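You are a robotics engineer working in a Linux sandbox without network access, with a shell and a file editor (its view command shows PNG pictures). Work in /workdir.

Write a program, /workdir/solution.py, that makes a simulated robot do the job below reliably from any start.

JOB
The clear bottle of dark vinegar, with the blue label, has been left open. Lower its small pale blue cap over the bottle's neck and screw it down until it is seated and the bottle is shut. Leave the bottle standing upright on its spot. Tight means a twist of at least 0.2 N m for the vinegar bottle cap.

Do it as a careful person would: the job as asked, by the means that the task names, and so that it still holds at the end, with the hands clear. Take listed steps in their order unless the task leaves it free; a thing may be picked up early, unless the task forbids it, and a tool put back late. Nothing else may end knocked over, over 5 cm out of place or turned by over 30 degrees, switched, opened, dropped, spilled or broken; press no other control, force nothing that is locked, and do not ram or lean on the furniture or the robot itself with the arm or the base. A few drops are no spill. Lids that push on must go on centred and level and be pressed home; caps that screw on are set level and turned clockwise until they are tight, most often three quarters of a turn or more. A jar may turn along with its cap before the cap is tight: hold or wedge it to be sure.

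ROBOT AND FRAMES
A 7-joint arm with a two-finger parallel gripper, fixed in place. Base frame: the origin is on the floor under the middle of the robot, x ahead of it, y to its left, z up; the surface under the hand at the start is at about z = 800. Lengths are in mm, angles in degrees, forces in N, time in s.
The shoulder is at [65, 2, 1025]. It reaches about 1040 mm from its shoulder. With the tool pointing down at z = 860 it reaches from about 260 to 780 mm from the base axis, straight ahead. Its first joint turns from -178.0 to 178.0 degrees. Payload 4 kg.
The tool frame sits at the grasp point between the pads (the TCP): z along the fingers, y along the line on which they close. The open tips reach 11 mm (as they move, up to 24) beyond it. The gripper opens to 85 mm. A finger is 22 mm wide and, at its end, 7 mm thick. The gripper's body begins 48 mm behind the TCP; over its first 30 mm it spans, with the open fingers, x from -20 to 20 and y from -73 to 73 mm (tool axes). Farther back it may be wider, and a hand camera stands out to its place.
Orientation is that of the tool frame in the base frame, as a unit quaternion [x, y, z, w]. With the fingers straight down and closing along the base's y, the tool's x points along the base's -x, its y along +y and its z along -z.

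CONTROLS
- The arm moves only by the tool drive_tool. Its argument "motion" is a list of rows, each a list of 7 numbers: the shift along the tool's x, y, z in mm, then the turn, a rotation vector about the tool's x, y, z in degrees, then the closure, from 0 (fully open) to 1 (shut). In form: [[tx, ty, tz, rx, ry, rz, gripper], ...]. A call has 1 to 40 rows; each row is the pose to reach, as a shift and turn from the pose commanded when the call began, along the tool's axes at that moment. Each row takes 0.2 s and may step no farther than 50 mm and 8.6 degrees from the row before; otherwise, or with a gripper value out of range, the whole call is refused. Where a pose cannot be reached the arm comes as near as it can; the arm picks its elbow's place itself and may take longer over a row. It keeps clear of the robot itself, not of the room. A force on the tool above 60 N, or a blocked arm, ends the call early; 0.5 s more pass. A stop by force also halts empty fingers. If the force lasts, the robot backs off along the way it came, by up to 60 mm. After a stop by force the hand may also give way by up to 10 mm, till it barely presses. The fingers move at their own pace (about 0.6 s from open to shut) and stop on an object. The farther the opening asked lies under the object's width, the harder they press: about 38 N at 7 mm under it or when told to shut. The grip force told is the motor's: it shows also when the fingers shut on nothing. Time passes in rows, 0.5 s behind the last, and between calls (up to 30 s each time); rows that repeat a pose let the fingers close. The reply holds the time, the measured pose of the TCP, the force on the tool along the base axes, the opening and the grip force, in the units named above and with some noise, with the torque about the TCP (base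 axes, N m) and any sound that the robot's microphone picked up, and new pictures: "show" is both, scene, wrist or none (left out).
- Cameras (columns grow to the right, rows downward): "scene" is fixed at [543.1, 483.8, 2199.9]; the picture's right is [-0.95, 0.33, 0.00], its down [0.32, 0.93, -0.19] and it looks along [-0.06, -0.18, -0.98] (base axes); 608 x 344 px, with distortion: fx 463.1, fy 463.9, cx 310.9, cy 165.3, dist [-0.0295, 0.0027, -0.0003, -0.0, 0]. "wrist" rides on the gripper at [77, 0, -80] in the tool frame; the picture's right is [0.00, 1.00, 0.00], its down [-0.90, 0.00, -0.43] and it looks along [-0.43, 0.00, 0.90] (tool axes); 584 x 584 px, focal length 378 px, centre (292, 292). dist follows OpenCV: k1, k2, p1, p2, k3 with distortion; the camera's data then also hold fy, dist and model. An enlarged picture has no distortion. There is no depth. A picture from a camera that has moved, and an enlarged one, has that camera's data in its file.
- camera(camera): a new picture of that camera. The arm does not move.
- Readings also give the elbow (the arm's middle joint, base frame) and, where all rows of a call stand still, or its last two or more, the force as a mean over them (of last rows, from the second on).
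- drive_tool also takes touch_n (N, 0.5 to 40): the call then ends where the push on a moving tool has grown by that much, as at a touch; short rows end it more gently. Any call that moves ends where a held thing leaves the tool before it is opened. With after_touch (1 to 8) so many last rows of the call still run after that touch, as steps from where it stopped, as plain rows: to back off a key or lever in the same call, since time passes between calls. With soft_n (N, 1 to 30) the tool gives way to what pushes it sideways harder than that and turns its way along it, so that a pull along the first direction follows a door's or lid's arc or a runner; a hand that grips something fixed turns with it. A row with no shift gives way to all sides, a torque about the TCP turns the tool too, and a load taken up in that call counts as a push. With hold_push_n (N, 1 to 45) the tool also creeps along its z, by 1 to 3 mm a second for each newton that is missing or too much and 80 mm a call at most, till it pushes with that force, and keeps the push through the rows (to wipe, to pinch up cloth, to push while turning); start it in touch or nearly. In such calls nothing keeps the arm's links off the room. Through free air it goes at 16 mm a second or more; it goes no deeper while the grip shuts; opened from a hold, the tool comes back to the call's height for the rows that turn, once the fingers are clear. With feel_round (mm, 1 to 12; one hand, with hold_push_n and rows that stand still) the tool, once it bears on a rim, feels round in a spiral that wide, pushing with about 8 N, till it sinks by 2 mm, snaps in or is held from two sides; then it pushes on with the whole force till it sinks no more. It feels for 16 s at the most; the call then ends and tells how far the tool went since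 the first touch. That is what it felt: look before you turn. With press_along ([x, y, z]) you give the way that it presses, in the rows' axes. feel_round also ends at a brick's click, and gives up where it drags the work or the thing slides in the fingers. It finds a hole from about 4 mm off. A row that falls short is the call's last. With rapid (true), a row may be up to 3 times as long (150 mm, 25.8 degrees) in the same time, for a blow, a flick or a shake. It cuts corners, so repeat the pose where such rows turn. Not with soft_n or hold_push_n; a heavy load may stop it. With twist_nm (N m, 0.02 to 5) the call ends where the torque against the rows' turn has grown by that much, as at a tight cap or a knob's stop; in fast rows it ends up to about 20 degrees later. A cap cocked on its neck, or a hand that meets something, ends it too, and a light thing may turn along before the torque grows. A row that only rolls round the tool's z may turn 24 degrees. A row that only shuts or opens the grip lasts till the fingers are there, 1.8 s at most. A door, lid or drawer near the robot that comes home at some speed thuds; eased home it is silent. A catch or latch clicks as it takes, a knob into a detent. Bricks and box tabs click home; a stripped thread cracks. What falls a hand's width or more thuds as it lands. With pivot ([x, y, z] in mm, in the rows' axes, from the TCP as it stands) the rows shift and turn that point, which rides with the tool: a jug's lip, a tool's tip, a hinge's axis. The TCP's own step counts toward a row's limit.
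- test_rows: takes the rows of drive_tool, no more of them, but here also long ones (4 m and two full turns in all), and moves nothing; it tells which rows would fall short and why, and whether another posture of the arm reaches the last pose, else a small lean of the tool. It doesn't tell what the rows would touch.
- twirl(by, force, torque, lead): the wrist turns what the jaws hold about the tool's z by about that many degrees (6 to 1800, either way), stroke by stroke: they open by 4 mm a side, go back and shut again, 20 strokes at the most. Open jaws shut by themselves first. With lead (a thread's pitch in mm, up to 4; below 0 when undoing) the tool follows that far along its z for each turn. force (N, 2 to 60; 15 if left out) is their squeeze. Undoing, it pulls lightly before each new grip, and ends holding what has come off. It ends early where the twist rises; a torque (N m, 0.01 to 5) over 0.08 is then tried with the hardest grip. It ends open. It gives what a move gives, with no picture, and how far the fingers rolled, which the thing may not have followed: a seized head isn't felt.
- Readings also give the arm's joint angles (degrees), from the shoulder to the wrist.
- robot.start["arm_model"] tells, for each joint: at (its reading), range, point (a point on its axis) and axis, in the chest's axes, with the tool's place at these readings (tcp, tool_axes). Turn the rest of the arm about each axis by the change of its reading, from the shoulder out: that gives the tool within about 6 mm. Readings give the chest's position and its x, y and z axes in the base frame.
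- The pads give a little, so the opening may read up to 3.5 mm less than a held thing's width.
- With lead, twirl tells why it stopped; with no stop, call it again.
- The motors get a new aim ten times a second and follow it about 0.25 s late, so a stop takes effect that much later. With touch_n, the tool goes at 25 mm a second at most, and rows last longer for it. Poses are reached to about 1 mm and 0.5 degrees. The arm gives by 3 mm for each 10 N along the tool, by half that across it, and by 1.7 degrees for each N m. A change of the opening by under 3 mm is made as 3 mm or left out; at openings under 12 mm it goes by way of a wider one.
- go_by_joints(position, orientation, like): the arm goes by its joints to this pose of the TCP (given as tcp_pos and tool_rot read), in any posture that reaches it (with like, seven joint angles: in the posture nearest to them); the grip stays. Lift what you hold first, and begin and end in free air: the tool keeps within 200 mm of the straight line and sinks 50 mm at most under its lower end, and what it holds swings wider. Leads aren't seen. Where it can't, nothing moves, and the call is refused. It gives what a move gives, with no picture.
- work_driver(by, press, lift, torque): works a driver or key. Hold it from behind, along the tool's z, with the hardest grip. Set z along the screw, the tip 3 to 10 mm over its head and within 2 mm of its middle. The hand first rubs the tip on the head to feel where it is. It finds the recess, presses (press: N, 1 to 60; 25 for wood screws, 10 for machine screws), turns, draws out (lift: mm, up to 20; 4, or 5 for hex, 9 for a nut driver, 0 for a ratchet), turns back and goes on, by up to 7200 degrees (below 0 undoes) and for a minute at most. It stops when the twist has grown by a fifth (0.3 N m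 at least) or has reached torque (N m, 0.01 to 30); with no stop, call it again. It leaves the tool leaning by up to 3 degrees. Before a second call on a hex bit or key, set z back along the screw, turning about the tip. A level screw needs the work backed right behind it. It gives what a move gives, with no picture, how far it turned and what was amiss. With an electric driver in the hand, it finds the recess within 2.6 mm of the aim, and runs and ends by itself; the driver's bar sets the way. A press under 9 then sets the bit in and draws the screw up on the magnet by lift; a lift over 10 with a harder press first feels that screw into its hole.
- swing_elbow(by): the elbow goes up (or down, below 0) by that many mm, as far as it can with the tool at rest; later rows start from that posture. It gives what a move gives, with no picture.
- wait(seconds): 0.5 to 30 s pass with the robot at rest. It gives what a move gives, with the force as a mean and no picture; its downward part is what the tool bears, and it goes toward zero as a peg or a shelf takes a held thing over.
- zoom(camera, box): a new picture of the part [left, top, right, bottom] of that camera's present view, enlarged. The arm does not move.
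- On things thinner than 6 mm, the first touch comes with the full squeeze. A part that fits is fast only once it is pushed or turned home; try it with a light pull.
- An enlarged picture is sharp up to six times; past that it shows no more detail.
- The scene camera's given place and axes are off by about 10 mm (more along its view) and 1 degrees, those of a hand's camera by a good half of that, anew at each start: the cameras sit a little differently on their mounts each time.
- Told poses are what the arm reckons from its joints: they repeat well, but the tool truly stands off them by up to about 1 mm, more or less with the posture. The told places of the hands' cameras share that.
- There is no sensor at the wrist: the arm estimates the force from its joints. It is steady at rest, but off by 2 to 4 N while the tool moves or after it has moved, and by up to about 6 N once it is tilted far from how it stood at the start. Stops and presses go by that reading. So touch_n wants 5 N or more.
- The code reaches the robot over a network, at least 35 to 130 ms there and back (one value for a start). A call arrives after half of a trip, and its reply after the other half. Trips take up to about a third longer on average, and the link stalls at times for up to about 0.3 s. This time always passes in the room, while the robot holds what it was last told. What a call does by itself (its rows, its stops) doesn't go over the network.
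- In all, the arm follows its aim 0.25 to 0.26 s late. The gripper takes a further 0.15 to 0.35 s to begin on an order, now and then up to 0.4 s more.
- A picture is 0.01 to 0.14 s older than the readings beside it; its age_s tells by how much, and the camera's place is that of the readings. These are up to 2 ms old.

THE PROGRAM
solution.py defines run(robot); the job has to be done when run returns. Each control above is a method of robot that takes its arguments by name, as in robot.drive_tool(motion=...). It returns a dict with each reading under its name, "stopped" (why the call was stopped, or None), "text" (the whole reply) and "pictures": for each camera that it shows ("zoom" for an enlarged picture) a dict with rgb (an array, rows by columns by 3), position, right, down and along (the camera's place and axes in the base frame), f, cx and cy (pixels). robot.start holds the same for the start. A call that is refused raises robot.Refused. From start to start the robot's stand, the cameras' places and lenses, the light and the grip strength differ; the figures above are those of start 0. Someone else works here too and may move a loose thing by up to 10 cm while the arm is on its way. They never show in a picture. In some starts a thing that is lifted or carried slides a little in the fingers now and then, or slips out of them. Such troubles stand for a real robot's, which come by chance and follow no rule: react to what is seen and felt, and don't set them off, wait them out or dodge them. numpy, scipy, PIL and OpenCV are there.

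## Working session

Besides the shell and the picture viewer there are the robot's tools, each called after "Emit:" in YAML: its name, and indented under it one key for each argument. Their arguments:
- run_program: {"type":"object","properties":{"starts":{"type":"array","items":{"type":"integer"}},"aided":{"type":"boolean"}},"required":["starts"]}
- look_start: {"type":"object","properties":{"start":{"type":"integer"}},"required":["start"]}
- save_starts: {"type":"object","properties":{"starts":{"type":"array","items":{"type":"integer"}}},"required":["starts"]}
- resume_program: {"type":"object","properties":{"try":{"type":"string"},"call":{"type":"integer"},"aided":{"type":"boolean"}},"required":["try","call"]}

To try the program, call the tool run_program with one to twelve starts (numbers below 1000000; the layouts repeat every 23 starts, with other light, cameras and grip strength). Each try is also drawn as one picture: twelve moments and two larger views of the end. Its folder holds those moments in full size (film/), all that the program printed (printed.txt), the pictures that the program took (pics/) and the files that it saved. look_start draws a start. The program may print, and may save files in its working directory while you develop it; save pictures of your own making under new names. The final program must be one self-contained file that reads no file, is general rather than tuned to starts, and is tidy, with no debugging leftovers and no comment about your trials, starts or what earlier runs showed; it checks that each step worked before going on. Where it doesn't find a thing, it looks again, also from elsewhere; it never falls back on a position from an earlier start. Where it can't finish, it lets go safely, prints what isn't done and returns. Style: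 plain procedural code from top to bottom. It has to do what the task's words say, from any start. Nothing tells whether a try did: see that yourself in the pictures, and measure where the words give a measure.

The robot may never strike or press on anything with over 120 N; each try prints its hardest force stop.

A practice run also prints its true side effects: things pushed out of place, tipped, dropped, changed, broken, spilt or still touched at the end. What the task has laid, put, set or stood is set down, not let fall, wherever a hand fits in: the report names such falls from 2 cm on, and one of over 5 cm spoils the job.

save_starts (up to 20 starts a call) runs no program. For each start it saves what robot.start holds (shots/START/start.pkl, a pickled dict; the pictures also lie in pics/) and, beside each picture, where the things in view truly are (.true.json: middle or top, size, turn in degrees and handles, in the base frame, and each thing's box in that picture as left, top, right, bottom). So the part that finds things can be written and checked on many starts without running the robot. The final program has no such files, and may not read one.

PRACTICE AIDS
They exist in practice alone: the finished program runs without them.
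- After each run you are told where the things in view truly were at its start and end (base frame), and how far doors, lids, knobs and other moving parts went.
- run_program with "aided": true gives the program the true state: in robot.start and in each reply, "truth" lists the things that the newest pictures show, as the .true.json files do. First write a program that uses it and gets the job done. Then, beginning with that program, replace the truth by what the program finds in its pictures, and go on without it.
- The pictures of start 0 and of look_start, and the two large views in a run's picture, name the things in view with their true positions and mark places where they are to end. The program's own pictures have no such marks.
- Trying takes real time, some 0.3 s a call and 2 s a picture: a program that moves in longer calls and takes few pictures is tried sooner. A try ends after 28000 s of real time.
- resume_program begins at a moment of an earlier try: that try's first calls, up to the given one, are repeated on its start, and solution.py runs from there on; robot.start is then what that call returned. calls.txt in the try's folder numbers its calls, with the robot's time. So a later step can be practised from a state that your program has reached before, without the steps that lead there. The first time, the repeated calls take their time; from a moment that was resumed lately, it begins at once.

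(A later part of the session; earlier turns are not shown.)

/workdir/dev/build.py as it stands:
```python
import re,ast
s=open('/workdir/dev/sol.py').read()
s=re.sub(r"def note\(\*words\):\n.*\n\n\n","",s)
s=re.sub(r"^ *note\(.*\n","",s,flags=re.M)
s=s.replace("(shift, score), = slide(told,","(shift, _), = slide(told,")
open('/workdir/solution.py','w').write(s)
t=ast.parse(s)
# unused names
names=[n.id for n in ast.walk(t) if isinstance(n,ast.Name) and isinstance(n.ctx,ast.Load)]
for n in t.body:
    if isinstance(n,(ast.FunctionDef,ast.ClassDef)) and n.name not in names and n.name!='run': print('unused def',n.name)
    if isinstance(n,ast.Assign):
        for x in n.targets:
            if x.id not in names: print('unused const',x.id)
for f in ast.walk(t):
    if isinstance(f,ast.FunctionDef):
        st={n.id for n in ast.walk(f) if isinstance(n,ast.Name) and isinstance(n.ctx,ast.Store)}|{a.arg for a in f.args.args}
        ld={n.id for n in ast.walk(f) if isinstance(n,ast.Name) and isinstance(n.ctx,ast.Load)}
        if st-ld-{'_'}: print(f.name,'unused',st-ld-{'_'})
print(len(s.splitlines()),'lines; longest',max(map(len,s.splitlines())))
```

Emit:
run_program:
  starts: [90,92,93,94,95,96,97,98,99,100,101,102]

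```text
start 90: the program ran to its end; ended at 280 s after 164 calls; force stops 0; side effects: none; picture: runs/038_start90/film.png
truly, at the start (base frame, mm): vinegar bottle middle [593.0, 584.0, 899.0], turned -31.0 degrees; vinegar bottle cap middle [417.0, 177.0, 831.0], turned -45.0 degrees; bamboo chopping board middle [394.0, 247.0, 809.0], turned -45.0 degrees; leek middle [512.0, 281.0, 829.0], turned -45.0 degrees; scrap of leek skin middle [294.0, 116.0, 801.0], turned -40.0 degrees; glass wok lid middle [224.0, 338.0, 839.0], turned -45.0 degrees; small rice bowl middle [478.0, 410.0, 828.0], turned -65.0 degrees; piece of raw pork middle [480.0, 413.0, 824.0]; large soup bowl middle [624.0, 449.0, 855.0], turned 105.0 degrees
truly, at the end (base frame, mm): vinegar bottle middle [591.0, 585.0, 899.0], turned -32.0 degrees; vinegar bottle cap middle [591.0, 585.0, 990.0], turned 30.0 degrees; salt jar lid middle [523.0, 625.0, 896.0], turned to -0.0 degrees (shut 0.0, open 85.0); large soup bowl middle [624.0, 449.0, 855.0], turned 105.0 degrees; oil jug lid middle [461.0, 682.0, 962.0], turned to -0.0 degrees (shut 0.0, open 85.0); white china plate middle [626.0, 451.0, 823.0], turned -41.0 degrees; piece of raw pork middle [480.0, 413.0, 824.0]; small rice bowl middle [478.0, 410.0, 828.0], turned -65.0 degrees; white china plate middle [628.0, 452.0, 817.0], turned 55.0 degrees; steel plate middle [629.0, 454.0, 812.0], turned -45.0 degrees; glass salt jar middle [511.0, 624.0, 845.0], turned -179.0 degrees; glass oil jug middle [451.0, 678.0, 877.0], turned -160.0 degrees; leek middle [512.0, 281.0, 829.0], turned -45.0 degrees; sugar jar lid middle [396.0, 757.0, 896.0], turned to -0.0 degrees (shut 0.0, open 85.0); bamboo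 chopping board middle [394.0, 247.0, 809.0], turned -45.0 degrees; dish soap pump middle [336.0, 807.0, 1042.0], slid to -0.0 (shut 0.0, open 16.0)
truly, parts that move: salt jar lid turns from 0 (shut) to 85 (open) degrees: -0 at the start, -0 to -0 on the way, -0 at the end; oil jug lid turns from 0 (shut) to 85 (open) degrees: -0 at the start, -0 to -0 on the way, -0 at the end; sugar jar lid turns from 0 (shut) to 85 (open) degrees: -0 at the start, -0 to -0 on the way, -0 at the end; dish soap pump slides from 0 (shut) to 16 (open) mm: -0 at the start, -0 to -0 on the way, -0 at the end
Done: the cap is seated and tightened, and the bottle stands upright on its spot.

start 92: the program ran to its end; ended at 269 s after 154 calls; force stops 0; side effects: none; picture: runs/038_start92/film.png
truly, at the start (base frame, mm): vinegar bottle middle [628.0, 549.0, 899.0], turned -31.0 degrees; glass wok lid middle [260.0, 303.0, 839.0], turned -45.0 degrees; bamboo chopping board middle [430.0, 212.0, 809.0], turned -45.0 degrees; vinegar bottle cap middle [452.0, 142.0, 831.0], turned -45.0 degrees; scrap of leek skin middle [330.0, 80.0, 801.0], turned -40.0 degrees; small rice bowl middle [513.0, 374.0, 828.0], turned -65.0 degrees; piece of raw pork middle [515.0, 377.0, 824.0]; leek middle [548.0, 246.0, 829.0], turned -45.0 degrees
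truly, at the end (base frame, mm): vinegar bottle middle [632.0, 548.0, 899.0], turned -34.0 degrees; vinegar bottle cap middle [632.0, 548.0, 990.0], turned 31.0 degrees; salt jar lid middle [559.0, 589.0, 896.0], turned to -0.0 degrees (shut 0.0, open 85.0); large soup bowl middle [659.0, 414.0, 855.0], turned 105.0 degrees; oil jug lid middle [496.0, 647.0, 962.0], turned to -0.0 degrees (shut 0.0, open 85.0); piece of raw pork middle [515.0, 377.0, 824.0]; white china plate middle [661.0, 416.0, 823.0], turned -41.0 degrees; small rice bowl middle [513.0, 374.0, 828.0], turned -65.0 degrees; white china plate middle [663.0, 417.0, 817.0], turned 55.0 degrees; scrap of leek skin middle [588.0, 490.0, 801.0], turned 15.0 degrees; glass salt jar middle [547.0, 589.0, 845.0], turned -179.0 degrees; steel plate middle [665.0, 419.0, 812.0], turned -45.0 degrees; glass oil jug middle [486.0, 643.0, 877.0], turned -160.0 degrees; leek middle [548.0, 246.0, 829.0], turned -45.0 degrees; sugar jar lid middle [431.0, 722.0, 896.0], turned to -0.0 degrees (shut 0.0, open 85.0); bamboo chopping board middle [430.0, 212.0, 809.0], turned -45.0 degrees
truly, parts that move: oil jug lid turns from 0 (shut) to 85 (open) degrees: -0 at the start, -0 to -0 on the way, -0 at the end; salt jar lid turns from 0 (shut) to 85 (open) degrees: -0 at the start, -0 to -0 on the way, -0 at the end; sugar jar lid turns from 0 (shut) to 85 (open) degrees: -0 at the start, -0 to -0 on the way, -0 at the end; dish soap pump slides from 0 (shut) to 16 (open) mm: -0 at the start, -0 to -0 on the way, -0 at the end
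Done: the cap is seated and tightened, and the bottle stands upright on its spot.

start 93: the program ran to its end; ended at 267 s after 160 calls; force stops 0; side effects: none; picture: runs/038_start93/film.png
truly, at the start (base frame, mm): vinegar bottle middle [558.0, 619.0, 899.0], turned -31.0 degrees; vinegar bottle cap middle [382.0, 212.0, 831.0], turned -45.0 degrees; scrap of leek skin middle [259.0, 151.0, 801.0], turned -40.0 degrees; bamboo chopping board middle [359.0, 282.0, 809.0], turned -45.0 degrees; leek middle [477.0, 316.0, 829.0], turned -45.0 degrees; glass wok lid middle [189.0, 374.0, 839.0], turned -45.0 degrees; small rice bowl middle [443.0, 445.0, 828.0], turned -65.0 degrees; piece of raw pork middle [444.0, 448.0, 824.0]
truly, at the end (base frame, mm): vinegar bottle middle [561.0, 618.0, 899.0], turned -33.0 degrees; vinegar bottle cap middle [561.0, 618.0, 990.0], turned 35.0 degrees; large soup bowl middle [589.0, 484.0, 855.0], turned 105.0 degrees; salt jar lid middle [489.0, 659.0, 896.0], turned to -0.0 degrees (shut 0.0, open 85.0); oil jug lid middle [426.0, 717.0, 962.0], turned to -0.0 degrees (shut 0.0, open 85.0); white china plate middle [591.0, 486.0, 823.0], turned -41.0 degrees; white china plate middle [593.0, 488.0, 817.0], turned 55.0 degrees; piece of raw pork middle [444.0, 448.0, 824.0]; small rice bowl middle [443.0, 445.0, 828.0], turned -65.0 degrees; steel plate middle [594.0, 489.0, 812.0], turned -45.0 degrees; glass salt jar middle [477.0, 659.0, 845.0], turned -179.0 degrees; glass oil jug middle [416.0, 713.0, 877.0], turned -160.0 degrees; leek middle [477.0, 316.0, 829.0], turned -45.0 degrees; sugar jar lid middle [361.0, 793.0, 896.0], turned to -0.0 degrees (shut 0.0, open 85.0);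 bamboo chopping board middle [359.0, 282.0, 809.0], turned -45.0 degrees; dip dish middle [771.0, 325.0, 815.0], turned -45.0 degrees
truly, parts that move: salt jar lid turns from 0 (shut) to 85 (open) degrees: -0 at the start, -0 to -0 on the way, -0 at the end; oil jug lid turns from 0 (shut) to 85 (open) degrees: -0 at the start, -0 to -0 on the way, -0 at the end; sugar jar lid turns from 0 (shut) to 85 (open) degrees: -0 at the start, -0 to -0 on the way, -0 at the end; dish soap pump slides from 0 (shut) to 16 (open) mm: -0 at the start, -0 to -0 on the way, -0 at the end
Done: the cap is seated and tightened, and the bottle stands upright on its spot.

start 94: the program ran to its end; ended at 254 s after 151 calls; force stops 0; side effects: none; picture: runs/038_start94/film.png
truly, at the start (base frame, mm): vinegar bottle middle [593.0, 584.0, 899.0], turned -31.0 degrees; vinegar bottle cap middle [417.0, 177.0, 831.0], turned -45.0 degrees; scrap of leek skin middle [294.0, 116.0, 801.0], turned -40.0 degrees; bamboo chopping board middle [394.0, 247.0, 809.0], turned -45.0 degrees; leek middle [512.0, 281.0, 829.0], turned -45.0 degrees; glass wok lid middle [224.0, 338.0, 839.0], turned -45.0 degrees
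truly, at the end (base frame, mm): vinegar bottle middle [596.0, 584.0, 899.0], turned -31.0 degrees; vinegar bottle cap middle [596.0, 584.0, 990.0], turned 30.0 degrees; salt jar lid middle [524.0, 624.0, 896.0], turned to -0.0 degrees (shut 0.0, open 85.0); large soup bowl middle [624.0, 449.0, 855.0], turned 105.0 degrees; oil jug lid middle [461.0, 682.0, 962.0], turned to -0.0 degrees (shut 0.0, open 85.0); white china plate middle [626.0, 451.0, 823.0], turned -41.0 degrees; piece of raw pork middle [480.0, 413.0, 824.0]; small rice bowl middle [478.0, 410.0, 828.0], turned -65.0 degrees; white china plate middle [628.0, 452.0, 817.0], turned 55.0 degrees; steel plate middle [629.0, 454.0, 812.0], turned -45.0 degrees; glass salt jar middle [512.0, 624.0, 845.0], turned -179.0 degrees; glass oil jug middle [451.0, 678.0, 877.0], turned -160.0 degrees; leek middle [512.0, 281.0, 829.0], turned -45.0 degrees; sugar jar lid middle [396.0, 757.0, 896.0], turned to -0.0 degrees (shut 0.0, open 85.0); bamboo chopping board middle [394.0, 247.0, 809.0], turned -45.0 degrees; dish soap pump middle [336.0, 807.0, 1042.0], slid to -0.0 (shut 0.0, open 16.0)
truly, parts that move: salt jar lid turns from 0 (shut) to 85 (open) degrees: -0 at the start, -0 to -0 on the way, -0 at the end; oil jug lid turns from 0 (shut) to 85 (open) degrees: -0 at the start, -0 to -0 on the way, -0 at the end; sugar jar lid turns from 0 (shut) to 85 (open) degrees: -0 at the start, -0 to -0 on the way, -0 at the end; dish soap pump slides from 0 (shut) to 16 (open) mm: -0 at the start, -0 to -0 on the way, -0 at the end
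Done: the cap is seated and tightened, and the bottle stands upright on its spot.

start 95: the program ran to its end; ended at 271 s after 166 calls; force stops 0; side effects: none; picture: runs/038_start95/film.png
truly, at the start (base frame, mm): vinegar bottle middle [628.0, 549.0, 899.0], turned -31.0 degrees; vinegar bottle cap middle [452.0, 142.0, 831.0], turned -45.0 degrees; bamboo chopping board middle [430.0, 212.0, 809.0], turned -45.0 degrees; glass wok lid middle [260.0, 303.0, 839.0], turned -45.0 degrees; leek middle [548.0, 246.0, 829.0], turned -45.0 degrees; small rice bowl middle [513.0, 374.0, 828.0], turned -65.0 degrees; piece of raw pork middle [515.0, 377.0, 824.0]; scrap of leek skin middle [330.0, 80.0, 801.0], turned -40.0 degrees; large soup bowl middle [659.0, 414.0, 855.0], turned 105.0 degrees
truly, at the end (base frame, mm): vinegar bottle middle [632.0, 547.0, 899.0], turned -32.0 degrees; vinegar bottle cap middle [632.0, 547.0, 990.0], turned 25.0 degrees; salt jar lid middle [559.0, 589.0, 896.0], turned to -0.0 degrees (shut 0.0, open 85.0); large soup bowl middle [659.0, 414.0, 855.0], turned 105.0 degrees; oil jug lid middle [496.0, 647.0, 962.0], turned to -0.0 degrees (shut 0.0, open 85.0); piece of raw pork middle [515.0, 377.0, 824.0]; white china plate middle [661.0, 416.0, 823.0], turned -41.0 degrees; small rice bowl middle [513.0, 374.0, 828.0], turned -65.0 degrees; white china plate middle [663.0, 417.0, 817.0], turned 55.0 degrees; steel plate middle [665.0, 419.0, 812.0], turned -45.0 degrees; glass salt jar middle [547.0, 589.0, 845.0], turned -179.0 degrees; glass oil jug middle [486.0, 643.0, 877.0], turned -160.0 degrees; leek middle [548.0, 246.0, 829.0], turned -45.0 degrees; sugar jar lid middle [431.0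, 722.0, 896.0], turned to -0.0 degrees (shut 0.0, open 85.0); bamboo chopping board middle [430.0, 212.0, 809.0], turned -45.0 degrees; dish soap pump middle [372.0, 772.0, 1042.0], slid to -0.0 (shut 0.0, open 16.0)
truly, parts that move: oil jug lid turns from 0 (shut) to 85 (open) degrees: -0 at the start, -0 to -0 on the way, -0 at the end; salt jar lid turns from 0 (shut) to 85 (open) degrees: -0 at the start, -0 to -0 on the way, -0 at the end; sugar jar lid turns from 0 (shut) to 85 (open) degrees: -0 at the start, -0 to -0 on the way, -0 at the end; dish soap pump slides from 0 (shut) to 16 (open) mm: -0 at the start, -0 to -0 on the way, -0 at the end
Done: the cap is seated and tightened, and the bottle stands upright on its spot.

start 96: the program ran to its end; ended at 267 s after 164 calls; force stops 0; side effects: none; picture: runs/038_start96/film.png
truly, at the start (base frame, mm): vinegar bottle middle [557.0, 619.0, 899.0], turned -31.0 degrees; vinegar bottle cap middle [382.0, 212.0, 831.0], turned -45.0 degrees; scrap of leek skin middle [259.0, 151.0, 801.0], turned -40.0 degrees; bamboo chopping board middle [359.0, 282.0, 809.0], turned -45.0 degrees; leek middle [477.0, 316.0, 829.0], turned -45.0 degrees
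truly, at the end (base frame, mm): vinegar bottle middle [560.0, 620.0, 899.0], turned -39.0 degrees; vinegar bottle cap middle [560.0, 620.0, 990.0], turned 22.0 degrees; salt jar lid middle [488.0, 660.0, 896.0], turned to -0.0 degrees (shut 0.0, open 85.0); large soup bowl middle [589.0, 485.0, 855.0], turned 105.0 degrees; oil jug lid middle [426.0, 717.0, 962.0], turned to -0.0 degrees (shut 0.0, open 85.0); white china plate middle [590.0, 487.0, 823.0], turned -41.0 degrees; piece of raw pork middle [444.0, 448.0, 824.0]; small rice bowl middle [442.0, 445.0, 828.0], turned -65.0 degrees; steel plate middle [594.0, 489.0, 812.0], turned -45.0 degrees; glass salt jar middle [476.0, 659.0, 845.0], turned -179.0 degrees; glass oil jug middle [415.0, 714.0, 877.0], turned -160.0 degrees; leek middle [477.0, 316.0, 829.0], turned -45.0 degrees; sugar jar lid middle [360.0, 793.0, 896.0], turned to -0.0 degrees (shut 0.0, open 85.0); bamboo chopping board middle [359.0, 282.0, 809.0], turned -45.0 degrees; dish soap pump middle [301.0, 842.0, 1042.0], slid to -0.0 (shut 0.0, open 16.0); glass sugar jar middle [349.0, 790.0, 845.0], turned -167.0 degrees
truly, parts that move: kitchen scale tare button slides from 0 (shut) to 2 (open) mm: -0 at the start, -0 to -0 on the way, -0 at the end; salt jar lid turns from 0 (shut) to 85 (open) degrees: -0 at the start, -0 to -0 on the way, -0 at the end; oil jug lid turns from 0 (shut) to 85 (open) degrees: -0 at the start, -0 to -0 on the way, -0 at the end; sugar jar lid turns from 0 (shut) to 85 (open) degrees: -0 at the start, -0 to -0 on the way, -0 at the end; dish soap pump slides from 0 (shut) to 16 (open) mm: -0 at the start, -0 to -0 on the way, -0 at the end
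Done: the cap is seated and tightened, and the bottle stands upright on its spot.

start 97: the program ran to its end; ended at 282 s after 168 calls; force stops 0; side effects: none; picture: runs/038_start97/film.png
truly, at the start (base frame, mm): vinegar bottle middle [593.0, 584.0, 899.0], turned -31.0 degrees; glass wok lid middle [224.0, 338.0, 839.0], turned -45.0 degrees; bamboo chopping board middle [394.0, 247.0, 809.0], turned -45.0 degrees; vinegar bottle cap middle [417.0, 177.0, 831.0], turned -45.0 degrees; small rice bowl middle [478.0, 410.0, 828.0], turned -65.0 degrees; piece of raw pork middle [480.0, 413.0, 824.0]; leek middle [512.0, 281.0, 829.0], turned -45.0 degrees
truly, at the end (base frame, mm): vinegar bottle middle [595.0, 583.0, 899.0], turned -38.0 degrees; vinegar bottle cap middle [595.0, 583.0, 990.0], turned 24.0 degrees; salt jar lid middle [524.0, 624.0, 896.0], turned to -0.0 degrees (shut 0.0, open 85.0); large soup bowl middle [624.0, 449.0, 855.0], turned 105.0 degrees; oil jug lid middle [461.0, 682.0, 962.0], turned to -0.0 degrees (shut 0.0, open 85.0); white china plate middle [626.0, 451.0, 823.0], turned -41.0 degrees; white china plate middle [628.0, 452.0, 817.0], turned 55.0 degrees; steel plate middle [629.0, 454.0, 812.0], turned -45.0 degrees; glass salt jar middle [512.0, 624.0, 845.0], turned -179.0 degrees; glass oil jug middle [451.0, 678.0, 877.0], turned -160.0 degrees; leek middle [512.0, 281.0, 829.0], turned -45.0 degrees; sugar jar lid middle [396.0, 757.0, 896.0], turned to -0.0 degrees (shut 0.0, open 85.0); bamboo chopping board middle [394.0, 247.0, 809.0], turned -45.0 degrees; dish soap pump middle [336.0, 807.0, 1042.0], slid to -0.0 (shut 0.0, open 16.0); glass sugar jar middle [384.0,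 755.0, 845.0], turned -167.0 degrees; dip dish middle [806.0, 290.0, 815.0], turned -45.0 degrees
truly, parts that move: salt jar lid turns from 0 (shut) to 85 (open) degrees: -0 at the start, -0 to -0 on the way, -0 at the end; oil jug lid turns from 0 (shut) to 85 (open) degrees: -0 at the start, -0 to -0 on the way, -0 at the end; sugar jar lid turns from 0 (shut) to 85 (open) degrees: -0 at the start, -0 to -0 on the way, -0 at the end; dish soap pump slides from 0 (shut) to 16 (open) mm: -0 at the start, -0 to -0 on the way, -0 at the end
Done: the cap is seated and tightened, and the bottle stands upright on its spot.

start 98: the program ran to its end; ended at 250 s after 151 calls; force stops 0; side effects: none; picture: runs/038_start98/film.png
truly, at the start (base frame, mm): vinegar bottle middle [628.0, 549.0, 899.0], turned -31.0 degrees; glass wok lid middle [260.0, 303.0, 839.0], turned -45.0 degrees; lettuce leaf middle [246.0, 504.0, 714.0], turned -177.0 degrees
truly, at the end (base frame, mm): vinegar bottle middle [628.0, 549.0, 899.0], turned -32.0 degrees; vinegar bottle cap middle [628.0, 549.0, 990.0], turned 33.0 degrees; salt jar lid middle [559.0, 589.0, 896.0], turned to -0.0 degrees (shut 0.0, open 85.0); large soup bowl middle [659.0, 414.0, 855.0], turned 105.0 degrees; oil jug lid middle [496.0, 647.0, 962.0], turned to -0.0 degrees (shut 0.0, open 85.0); piece of raw pork middle [515.0, 377.0, 824.0]; small rice bowl middle [513.0, 374.0, 828.0], turned -65.0 degrees; white china plate middle [661.0, 416.0, 823.0], turned -41.0 degrees; glass salt jar middle [547.0, 589.0, 845.0], turned -179.0 degrees; steel plate middle [665.0, 419.0, 812.0], turned -45.0 degrees; glass oil jug middle [486.0, 643.0, 877.0], turned -160.0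 degrees; leek middle [548.0, 246.0, 829.0], turned -45.0 degrees; sugar jar lid middle [431.0, 722.0, 896.0], turned to -0.0 degrees (shut 0.0, open 85.0); bamboo chopping board middle [430.0, 212.0, 809.0], turned -45.0 degrees; dish soap pump middle [372.0, 772.0, 1042.0], slid to -0.0 (shut 0.0, open 16.0); glass sugar jar middle [420.0, 720.0, 845.0], turned -167.0 degrees
truly, parts that move: oil jug lid turns from 0 (shut) to 85 (open) degrees: -0 at the start, -0 to -0 on the way, -0 at the end; salt jar lid turns from 0 (shut) to 85 (open) degrees: -0 at the start, -0 to -0 on the way, -0 at the end; sugar jar lid turns from 0 (shut) to 85 (open) degrees: -0 at the start, -0 to -0 on the way, -0 at the end; dish soap pump slides from 0 (shut) to 16 (open) mm: -0 at the start, -0 to -0 on the way, -0 at the end
Done: the cap is seated and tightened, and the bottle stands upright on its spot.

start 99: the program ran to its end; ended at 257 s after 155 calls; force stops 0; side effects: none; picture: runs/038_start99/film.png
truly, at the start (base frame, mm): vinegar bottle middle [557.0, 619.0, 899.0], turned -31.0 degrees; vinegar bottle cap middle [382.0, 212.0, 831.0], turned -45.0 degrees; scrap of leek skin middle [259.0, 151.0, 801.0], turned -40.0 degrees; bamboo chopping board middle [359.0, 282.0, 809.0], turned -45.0 degrees; leek middle [477.0, 316.0, 829.0], turned -45.0 degrees
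truly, at the end (base frame, mm): vinegar bottle middle [559.0, 621.0, 899.0], turned -41.0 degrees; vinegar bottle cap middle [559.0, 621.0, 990.0], turned 19.0 degrees; salt jar lid middle [488.0, 660.0, 896.0], turned to -0.0 degrees (shut 0.0, open 85.0); large soup bowl middle [589.0, 485.0, 855.0], turned 105.0 degrees; oil jug lid middle [426.0, 717.0, 962.0], turned to -0.0 degrees (shut 0.0, open 85.0); white china plate middle [590.0, 487.0, 823.0], turned -41.0 degrees; piece of raw pork middle [444.0, 448.0, 824.0]; small rice bowl middle [442.0, 445.0, 828.0], turned -65.0 degrees; steel plate middle [594.0, 489.0, 812.0], turned -45.0 degrees; glass salt jar middle [476.0, 659.0, 845.0], turned -179.0 degrees; glass oil jug middle [415.0, 714.0, 877.0], turned -160.0 degrees; leek middle [477.0, 316.0, 829.0], turned -45.0 degrees; sugar jar lid middle [360.0, 793.0, 896.0], turned to -0.0 degrees (shut 0.0, open 85.0); bamboo chopping board middle [359.0, 282.0, 809.0], turned -45.0 degrees; dish soap pump middle [301.0, 842.0, 1042.0], slid to -0.0 (shut 0.0, open 16.0); glass sugar jar middle [349.0, 790.0, 845.0], turned -167.0 degrees
truly, parts that move: top drawer slides from 0 (shut) to 475 (open) mm: 0 at the start, 0 to 0 on the way, 0 at the end; salt jar lid turns from 0 (shut) to 85 (open) degrees: -0 at the start, -0 to -0 on the way, -0 at the end; oil jug lid turns from 0 (shut) to 85 (open) degrees: -0 at the start, -0 to -0 on the way, -0 at the end; sugar jar lid turns from 0 (shut) to 85 (open) degrees: -0 at the start, -0 to -0 on the way, -0 at the end; dish soap pump slides from 0 (shut) to 16 (open) mm: -0 at the start, -0 to -0 on the way, -0 at the end
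Done: the cap is seated and tightened, and the bottle stands upright on its spot.

start 100: the program ran to its end; ended at 274 s after 162 calls; force stops 0; side effects: none; picture: runs/038_start100/film.png
truly, at the start (base frame, mm): vinegar bottle middle [593.0, 584.0, 899.0], turned -31.0 degrees; glass wok lid middle [224.0, 338.0, 839.0], turned -45.0 degrees; pink dish rag middle [185.0, 767.0, 1063.0], its own corners [[172.0, 812.0, 990.0], [166.0, 756.0, 990.0], [184.0, 716.0, 1003.0], [204.0, 794.0, 989.0]], 21% lying open; bamboo chopping board middle [394.0, 247.0, 809.0], turned -45.0 degrees; lettuce leaf middle [210.0, 540.0, 714.0], turned -177.0 degrees
truly, at the end (base frame, mm): vinegar bottle middle [594.0, 585.0, 899.0], turned -31.0 degrees; vinegar bottle cap middle [594.0, 585.0, 990.0], turned 30.0 degrees; salt jar lid middle [524.0, 624.0, 896.0], turned to -0.0 degrees (shut 0.0, open 85.0); large soup bowl middle [624.0, 449.0, 855.0], turned 105.0 degrees; oil jug lid middle [461.0, 682.0, 962.0], turned to -0.0 degrees (shut 0.0, open 85.0); white china plate middle [626.0, 451.0, 823.0], turned -41.0 degrees; piece of raw pork middle [480.0, 413.0, 824.0]; small rice bowl middle [478.0, 410.0, 828.0], turned -65.0 degrees; white china plate middle [628.0, 452.0, 817.0], turned 55.0 degrees; steel plate middle [629.0, 454.0, 812.0], turned -45.0 degrees; glass salt jar middle [512.0, 624.0, 845.0], turned -179.0 degrees; glass oil jug middle [451.0, 678.0, 877.0], turned -160.0 degrees; leek middle [512.0, 281.0, 829.0], turned -45.0 degrees; sugar jar lid middle [396.0, 757.0, 896.0], turned to -0.0 degrees (shut 0.0, open 85.0); bamboo chopping board middle [394.0, 247.0, 809.0], turned -45.0 degrees; dish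 soap pump middle [336.0, 807.0, 1042.0], slid to -0.0 (shut 0.0, open 16.0)
truly, parts that move: salt jar lid turns from 0 (shut) to 85 (open) degrees: -0 at the start, -0 to -0 on the way, -0 at the end; oil jug lid turns from 0 (shut) to 85 (open) degrees: -0 at the start, -0 to -0 on the way, -0 at the end; sugar jar lid turns from 0 (shut) to 85 (open) degrees: -0 at the start, -0 to -0 on the way, -0 at the end; dish soap pump slides from 0 (shut) to 16 (open) mm: -0 at the start, -0 to -0 on the way, -0 at the end
Done: the cap is seated and tightened, and the bottle stands upright on its spot.

start 101: the program ran to its end; ended at 252 s after 148 calls; force stops 0; side effects: none; picture: runs/038_start101/film.png
truly, at the start (base frame, mm): vinegar bottle middle [628.0, 549.0, 899.0], turned -31.0 degrees; glass wok lid middle [260.0, 303.0, 839.0], turned -45.0 degrees; bamboo chopping board middle [430.0, 212.0, 809.0], turned -45.0 degrees; small rice bowl middle [513.0, 374.0, 828.0], turned -65.0 degrees; piece of raw pork middle [515.0, 377.0, 824.0]; vinegar bottle cap middle [452.0, 142.0, 831.0], turned -45.0 degrees; leek middle [548.0, 246.0, 829.0], turned -45.0 degrees; scrap of leek skin middle [330.0, 80.0, 801.0], turned -40.0 degrees; oil jug lid middle [496.0, 647.0, 962.0], turned to -0.0 degrees (shut 0.0, open 85.0); salt jar lid middle [559.0, 589.0, 896.0], turned to -0.0 degrees (shut 0.0, open 85.0); pink dish rag middle [220.0, 731.0, 1063.0], its own corners [[208.0, 776.0, 990.0], [201.0, 721.0, 990.0], [219.0, 680.0, 1003.0], [239.0, 759.0, 989.0]], 21% lying open; large soup bowl middle [659.0, 414.0, 855.0], turned 105.0 degrees; glass oil jug middle [486.0, 643.0, 877.0], turned -160.0 degrees; glass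 salt jar middle [547.0, 589.0, 845.0], turned -179.0 degrees; lettuce leaf middle [246.0, 504.0, 714.0], turned -177.0 degrees; white china plate middle [661.0, 416.0, 823.0], turned -41.0 degrees
truly, at the end (base frame, mm): vinegar bottle middle [629.0, 548.0, 899.0], turned -37.0 degrees; vinegar bottle cap middle [629.0, 548.0, 990.0], turned 19.0 degrees; salt jar lid middle [559.0, 589.0, 896.0], turned to -0.0 degrees (shut 0.0, open 85.0); large soup bowl middle [659.0, 414.0, 855.0], turned 105.0 degrees; oil jug lid middle [496.0, 647.0, 962.0], turned to -0.0 degrees (shut 0.0, open 85.0); piece of raw pork middle [515.0, 377.0, 824.0]; small rice bowl middle [513.0, 374.0, 828.0], turned -65.0 degrees; white china plate middle [661.0, 416.0, 823.0], turned -41.0 degrees; white china plate middle [663.0, 417.0, 817.0], turned 55.0 degrees; glass salt jar middle [547.0, 589.0, 845.0], turned -179.0 degrees; steel plate middle [665.0, 419.0, 812.0], turned -45.0 degrees; glass oil jug middle [486.0, 643.0, 877.0], turned -160.0 degrees; leek middle [548.0, 246.0, 829.0], turned -45.0 degrees; sugar jar lid middle [431.0, 722.0, 896.0], turned to -0.0 degrees (shut 0.0, open 85.0); bamboo chopping board middle [430.0, 212.0, 809.0], turned -45.0 degrees; dish soap pump middle [372.0, 772.0, 1042.0], slid to -0.0 (shut 0.0, open 16.0)
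truly, parts that move: oil jug lid turns from 0 (shut) to 85 (open) degrees: -0 at the start, -0 to -0 on the way, -0 at the end; salt jar lid turns from 0 (shut) to 85 (open) degrees: -0 at the start, -0 to -0 on the way, -0 at the end; sugar jar lid turns from 0 (shut) to 85 (open) degrees: -0 at the start, -0 to -0 on the way, -0 at the end; dish soap pump slides from 0 (shut) to 16 (open) mm: -0 at the start, -0 to -0 on the way, -0 at the end
Done: the cap is seated and tightened, and the bottle stands upright on its spot.

start 102: the program ran to its end; ended at 284 s after 171 calls; force stops 0; side effects: none; picture: runs/038_start102/film.png
truly, at the start (base frame, mm): vinegar bottle middle [558.0, 619.0, 899.0], turned -31.0 degrees; glass wok lid middle [189.0, 374.0, 839.0], turned -45.0 degrees; vinegar bottle cap middle [382.0, 212.0, 831.0], turned -45.0 degrees; bamboo chopping board middle [359.0, 282.0, 809.0], turned -45.0 degrees
truly, at the end (base frame, mm): vinegar bottle middle [557.0, 618.0, 899.0], turned -32.0 degrees; vinegar bottle cap middle [557.0, 618.0, 990.0], turned 27.0 degrees; salt jar lid middle [488.0, 659.0, 896.0], turned to -0.0 degrees (shut 0.0, open 85.0); large soup bowl middle [589.0, 484.0, 855.0], turned 105.0 degrees; oil jug lid middle [426.0, 717.0, 962.0], turned to -0.0 degrees (shut 0.0, open 85.0); white china plate middle [591.0, 486.0, 823.0], turned -41.0 degrees; piece of raw pork middle [444.0, 448.0, 824.0]; small rice bowl middle [443.0, 445.0, 828.0], turned -65.0 degrees; steel plate middle [594.0, 489.0, 812.0], turned -45.0 degrees; glass salt jar middle [477.0, 659.0, 845.0], turned -179.0 degrees; glass oil jug middle [416.0, 713.0, 877.0], turned -160.0 degrees; leek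 middle [477.0, 316.0, 829.0], turned -45.0 degrees; sugar jar lid middle [361.0, 793.0, 896.0], turned to -0.0 degrees (shut 0.0, open 85.0); bamboo chopping board middle [359.0, 282.0, 809.0], turned -45.0 degrees; dish soap pump middle [301.0, 842.0, 1042.0], slid to -0.0 (shut 0.0, open 16.0); glass sugar jar middle [349.0, 790.0, 845.0], turned -167.0 degrees
truly, parts that move: kitchen scale tare button slides from 0 (shut) to 2 (open) mm: -0 at the start, -0 to -0 on the way, -0 at the end; salt jar lid turns from 0 (shut) to 85 (open) degrees: -0 at the start, -0 to -0 on the way, -0 at the end; oil jug lid turns from 0 (shut) to 85 (open) degrees: -0 at the start, -0 to -0 on the way, -0 at the end; sugar jar lid turns from 0 (shut) to 85 (open) degrees: -0 at the start, -0 to -0 on the way, -0 at the end; dish soap pump slides from 0 (shut) to 16 (open) mm: -0 at the start, -0 to -0 on the way, -0 at the end
Done: the cap is seated and tightened, and the bottle stands upright on its spot.
```

```bash
cd /workdir; for s in 93 101; do echo -n "$s: "; awk '$4=="camera"{printf "%s ",$1}' runs/038_start$s/calls.txt; echo; done
cat > solution.py <<'EOF'
def run(robot):
    t = {x['name']: x for x in robot.camera(camera='wrist')['truth']}
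    c, b = t['vinegar bottle cap'], t['vinegar bottle']
    print('PROBE', c['centre'], c['yaw'], b['yaw'], 'rel', (c['yaw'] - b['yaw']) % 360)
EOF
```

```text
93: 3 5 7 12 15 18 22 25 28 37 45 53 60 67 75 81 92 98 104 110 121 133 143 156 159 
101: 3 6 11 14 17 21 24 27 34 40 46 52 58 64 72 79 87 93 100 110 120 134 144 147 
```

Emit:
resume_program:
  try: "038_start93"
  call: 37
  aided: true

```text
start 93: the program ran to its end; ended at 68 s after 1 calls; force stops 0; side effects: none; picture: runs/039_start93/film.png
truly, at the start (base frame, mm): vinegar bottle middle [558.0, 619.0, 899.0], turned -31.0 degrees; vinegar bottle cap middle [382.0, 212.0, 831.0], turned -45.0 degrees; scrap of leek skin middle [259.0, 151.0, 801.0], turned -40.0 degrees; bamboo chopping board middle [359.0, 282.0, 809.0], turned -45.0 degrees; leek middle [477.0, 316.0, 829.0], turned -45.0 degrees; glass wok lid middle [189.0, 374.0, 839.0], turned -45.0 degrees; small rice bowl middle [443.0, 445.0, 828.0], turned -65.0 degrees; piece of raw pork middle [444.0, 448.0, 824.0]
truly, at the end (base frame, mm): vinegar bottle middle [558.0, 618.0, 899.0], turned -31.0 degrees; vinegar bottle cap middle [558.0, 618.0, 993.0], turned -59.0 degrees; salt jar lid middle [489.0, 659.0, 896.0], turned to -0.0 degrees (shut 0.0, open 85.0); oil jug lid middle [426.0, 717.0, 962.0], turned to -0.0 degrees (shut 0.0, open 85.0); glass salt jar middle [477.0, 659.0, 845.0], turned -179.0 degrees; large soup bowl middle [589.0, 484.0, 855.0], turned 105.0 degrees; glass oil jug middle [416.0, 713.0, 877.0], turned -160.0 degrees; white china plate middle [591.0, 486.0, 823.0], turned -41.0 degrees; white china plate middle [593.0, 488.0, 817.0], turned 55.0 degrees; steel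 plate middle [594.0, 489.0, 812.0], turned -45.0 degrees; piece of raw pork middle [444.0, 448.0, 824.0]; small rice bowl middle [443.0, 445.0, 828.0], turned -65.0 degrees; sugar jar lid middle [361.0, 793.0, 896.0], turned to -0.0 degrees (shut 0.0, open 85.0); glass sugar jar middle [349.0, 790.0, 845.0], turned -167.0 degrees; dish soap pump middle [301.0, 842.0, 1042.0], slid to -0.0 (shut 0.0, open 16.0); leek middle [477.0, 316.0, 829.0], turned -45.0 degrees
truly, parts that move: kitchen scale tare button slides from 0 (shut) to 2 (open) mm: -0 at the start, -0 to -0 on the way, -0 at the end; top drawer slides from 0 (shut) to 475 (open) mm: 0 at the start, 0 to 0 on the way, 0 at the end; salt jar lid turns from 0 (shut) to 85 (open) degrees: -0 at the start, -0 to -0 on the way, -0 at the end; oil jug lid turns from 0 (shut) to 85 (open) degrees: -0 at the start, -0 to -0 on the way, -0 at the end; sugar jar lid turns from 0 (shut) to 85 (open) degrees: -0 at the start, -0 to -0 on the way, -0 at the end; dish soap pump slides from 0 (shut) to 16 (open) mm: -0 at the start, -0 to -0 on the way, -0 at the end
PROBE [558.0, 618.0, 993.0] -59.0 -31.0 rel 332.0
```

Emit:
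resume_program:
  try: "038_start101"
  call: 34
  aided: true

```text
start 101: the program ran to its end; ended at 61 s after 1 calls; force stops 0; side effects: none; picture: runs/040_start101/film.png
truly, at the start (base frame, mm): vinegar bottle middle [628.0, 549.0, 899.0], turned -31.0 degrees; glass wok lid middle [260.0, 303.0, 839.0], turned -45.0 degrees; bamboo chopping board middle [430.0, 212.0, 809.0], turned -45.0 degrees; small rice bowl middle [513.0, 374.0, 828.0], turned -65.0 degrees; piece of raw pork middle [515.0, 377.0, 824.0]; vinegar bottle cap middle [452.0, 142.0, 831.0], turned -45.0 degrees; leek middle [548.0, 246.0, 829.0], turned -45.0 degrees; scrap of leek skin middle [330.0, 80.0, 801.0], turned -40.0 degrees; oil jug lid middle [496.0, 647.0, 962.0], turned to -0.0 degrees (shut 0.0, open 85.0); salt jar lid middle [559.0, 589.0, 896.0], turned to -0.0 degrees (shut 0.0, open 85.0); pink dish rag middle [220.0, 731.0, 1063.0], its own corners [[208.0, 776.0, 990.0], [201.0, 721.0, 990.0], [219.0, 680.0, 1003.0], [239.0, 759.0, 989.0]], 21% lying open; large soup bowl middle [659.0, 414.0, 855.0], turned 105.0 degrees; glass oil jug middle [486.0, 643.0, 877.0], turned -160.0 degrees; glass salt jar middle [547.0, 589.0, 845.0], turned -179.0 degrees; lettuce leaf middle [246.0, 504.0, 714.0], turned -177.0 degrees; white china plate middle [661.0, 416.0, 823.0], turned -41.0 degrees
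truly, at the end (base frame, mm): vinegar bottle middle [628.0, 549.0, 899.0], turned -31.0 degrees; vinegar bottle cap middle [628.0, 549.0, 993.0], turned -65.0 degrees; salt jar lid middle [559.0, 589.0, 896.0], turned to -0.0 degrees (shut 0.0, open 85.0); oil jug lid middle [496.0, 647.0, 962.0], turned to -0.0 degrees (shut 0.0, open 85.0); glass salt jar middle [547.0, 589.0, 845.0], turned -179.0 degrees; large soup bowl middle [659.0, 414.0, 855.0], turned 105.0 degrees; glass oil jug middle [486.0, 643.0, 877.0], turned -160.0 degrees; white china plate middle [661.0, 416.0, 823.0], turned -41.0 degrees; white china plate middle [663.0, 417.0, 817.0], turned 55.0 degrees; steel plate middle [665.0, 419.0, 812.0], turned -45.0 degrees; piece of raw pork middle [515.0, 377.0, 824.0]; small rice bowl middle [513.0, 374.0, 828.0], turned -65.0 degrees; sugar jar lid middle [431.0, 722.0, 896.0], turned to -0.0 degrees (shut 0.0, open 85.0); glass sugar jar middle [420.0, 720.0, 845.0], turned -167.0 degrees; dish soap pump middle [372.0, 772.0, 1042.0], slid to -0.0 (shut 0.0, open 16.0); leek middle [548.0, 246.0, 829.0], turned -45.0 degrees
truly, parts that move: oil jug lid turns from 0 (shut) to 85 (open) degrees: -0 at the start, -0 to -0 on the way, -0 at the end; salt jar lid turns from 0 (shut) to 85 (open) degrees: -0 at the start, -0 to -0 on the way, -0 at the end; sugar jar lid turns from 0 (shut) to 85 (open) degrees: -0 at the start, -0 to -0 on the way, -0 at the end; dish soap pump slides from 0 (shut) to 16 (open) mm: -0 at the start, -0 to -0 on the way, -0 at the end
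PROBE [628.0, 549.0, 993.0] -65.0 -31.0 rel 326.0
```

```bash
cd /workdir; cp dev/final_038.py solution.py; python3 dev/build.py; cmp solution.py dev/final_038.py && echo "identical to the tested file"; grep -nE "truth|note\(|open\(|pickle|start [0-9]|trial" solution.py; grep -n "#" solution.py | grep -v -- "-----"; OMP_NUM_THREADS=1 python3 -c "import solution; print(solution.run)"; cat runs/03[078]_*/printed.txt | sort | uniq -c
```

```text
853 lines; longest 119
identical to the tested file
12:TABLE = 800.0                      # rough height of the counter; only guides the search
14:STIFFNESS = 520e3                  # N mm for each radian that the loaded arm gives about its shoulder
16:CAP_HALF = 13.1                    # half the height of the cap's wall
20:LABEL_DROP = 118.0                 # from the neck's rim down to the label's dark band
22:GRASP = np.array([0.0, 0.0, 12.0])  # point of the tool that is put on the cap's axis
23:TIPS = np.array([10.5, 0.0, 23.5])  # lowest edge of the nearly shut, leaning finger tips
24:GRASP_HEIGHT = 7.0                 # of that point over the cap's middle
25:TILT = 40.0                        # the bottle is out of reach of a hand that points down
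26:STROKE = (40.0, 10.0)              # the hand's headings at the bottle, from the bottle's bearing
27:TWIST = (31.0, 19.0)               # the same for the tightening twists
29:TIP_GAP = 24.0                     # opening that sets both tips on the cap's top
30:WIDE = 60.0                        # opening for picking the cap up
31:CLEAR = 47.0                       # opening that frees the cap and keeps the fingers off the wall
378:        # The arm overshoots on very small corrections, so these are only made in part.
<function run at 0x7f1dca0da020>
     36 Done: the cap is seated and tightened, and the bottle stands upright on its spot.
      1 Fetching the cap anew: the cap is no longer where it was seen.
```

View /workdir/runs/038_start93/film.png

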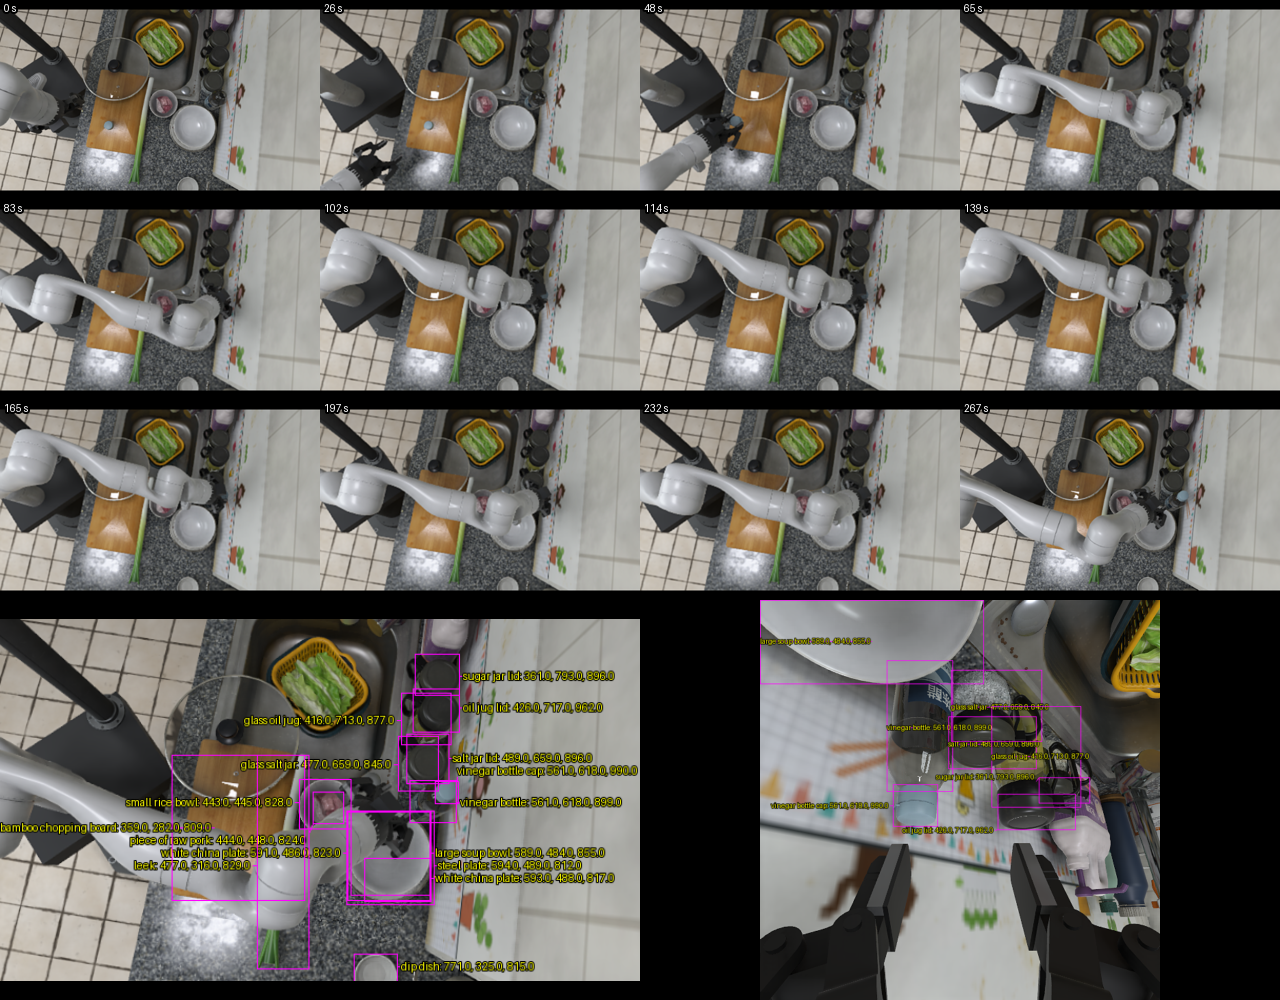

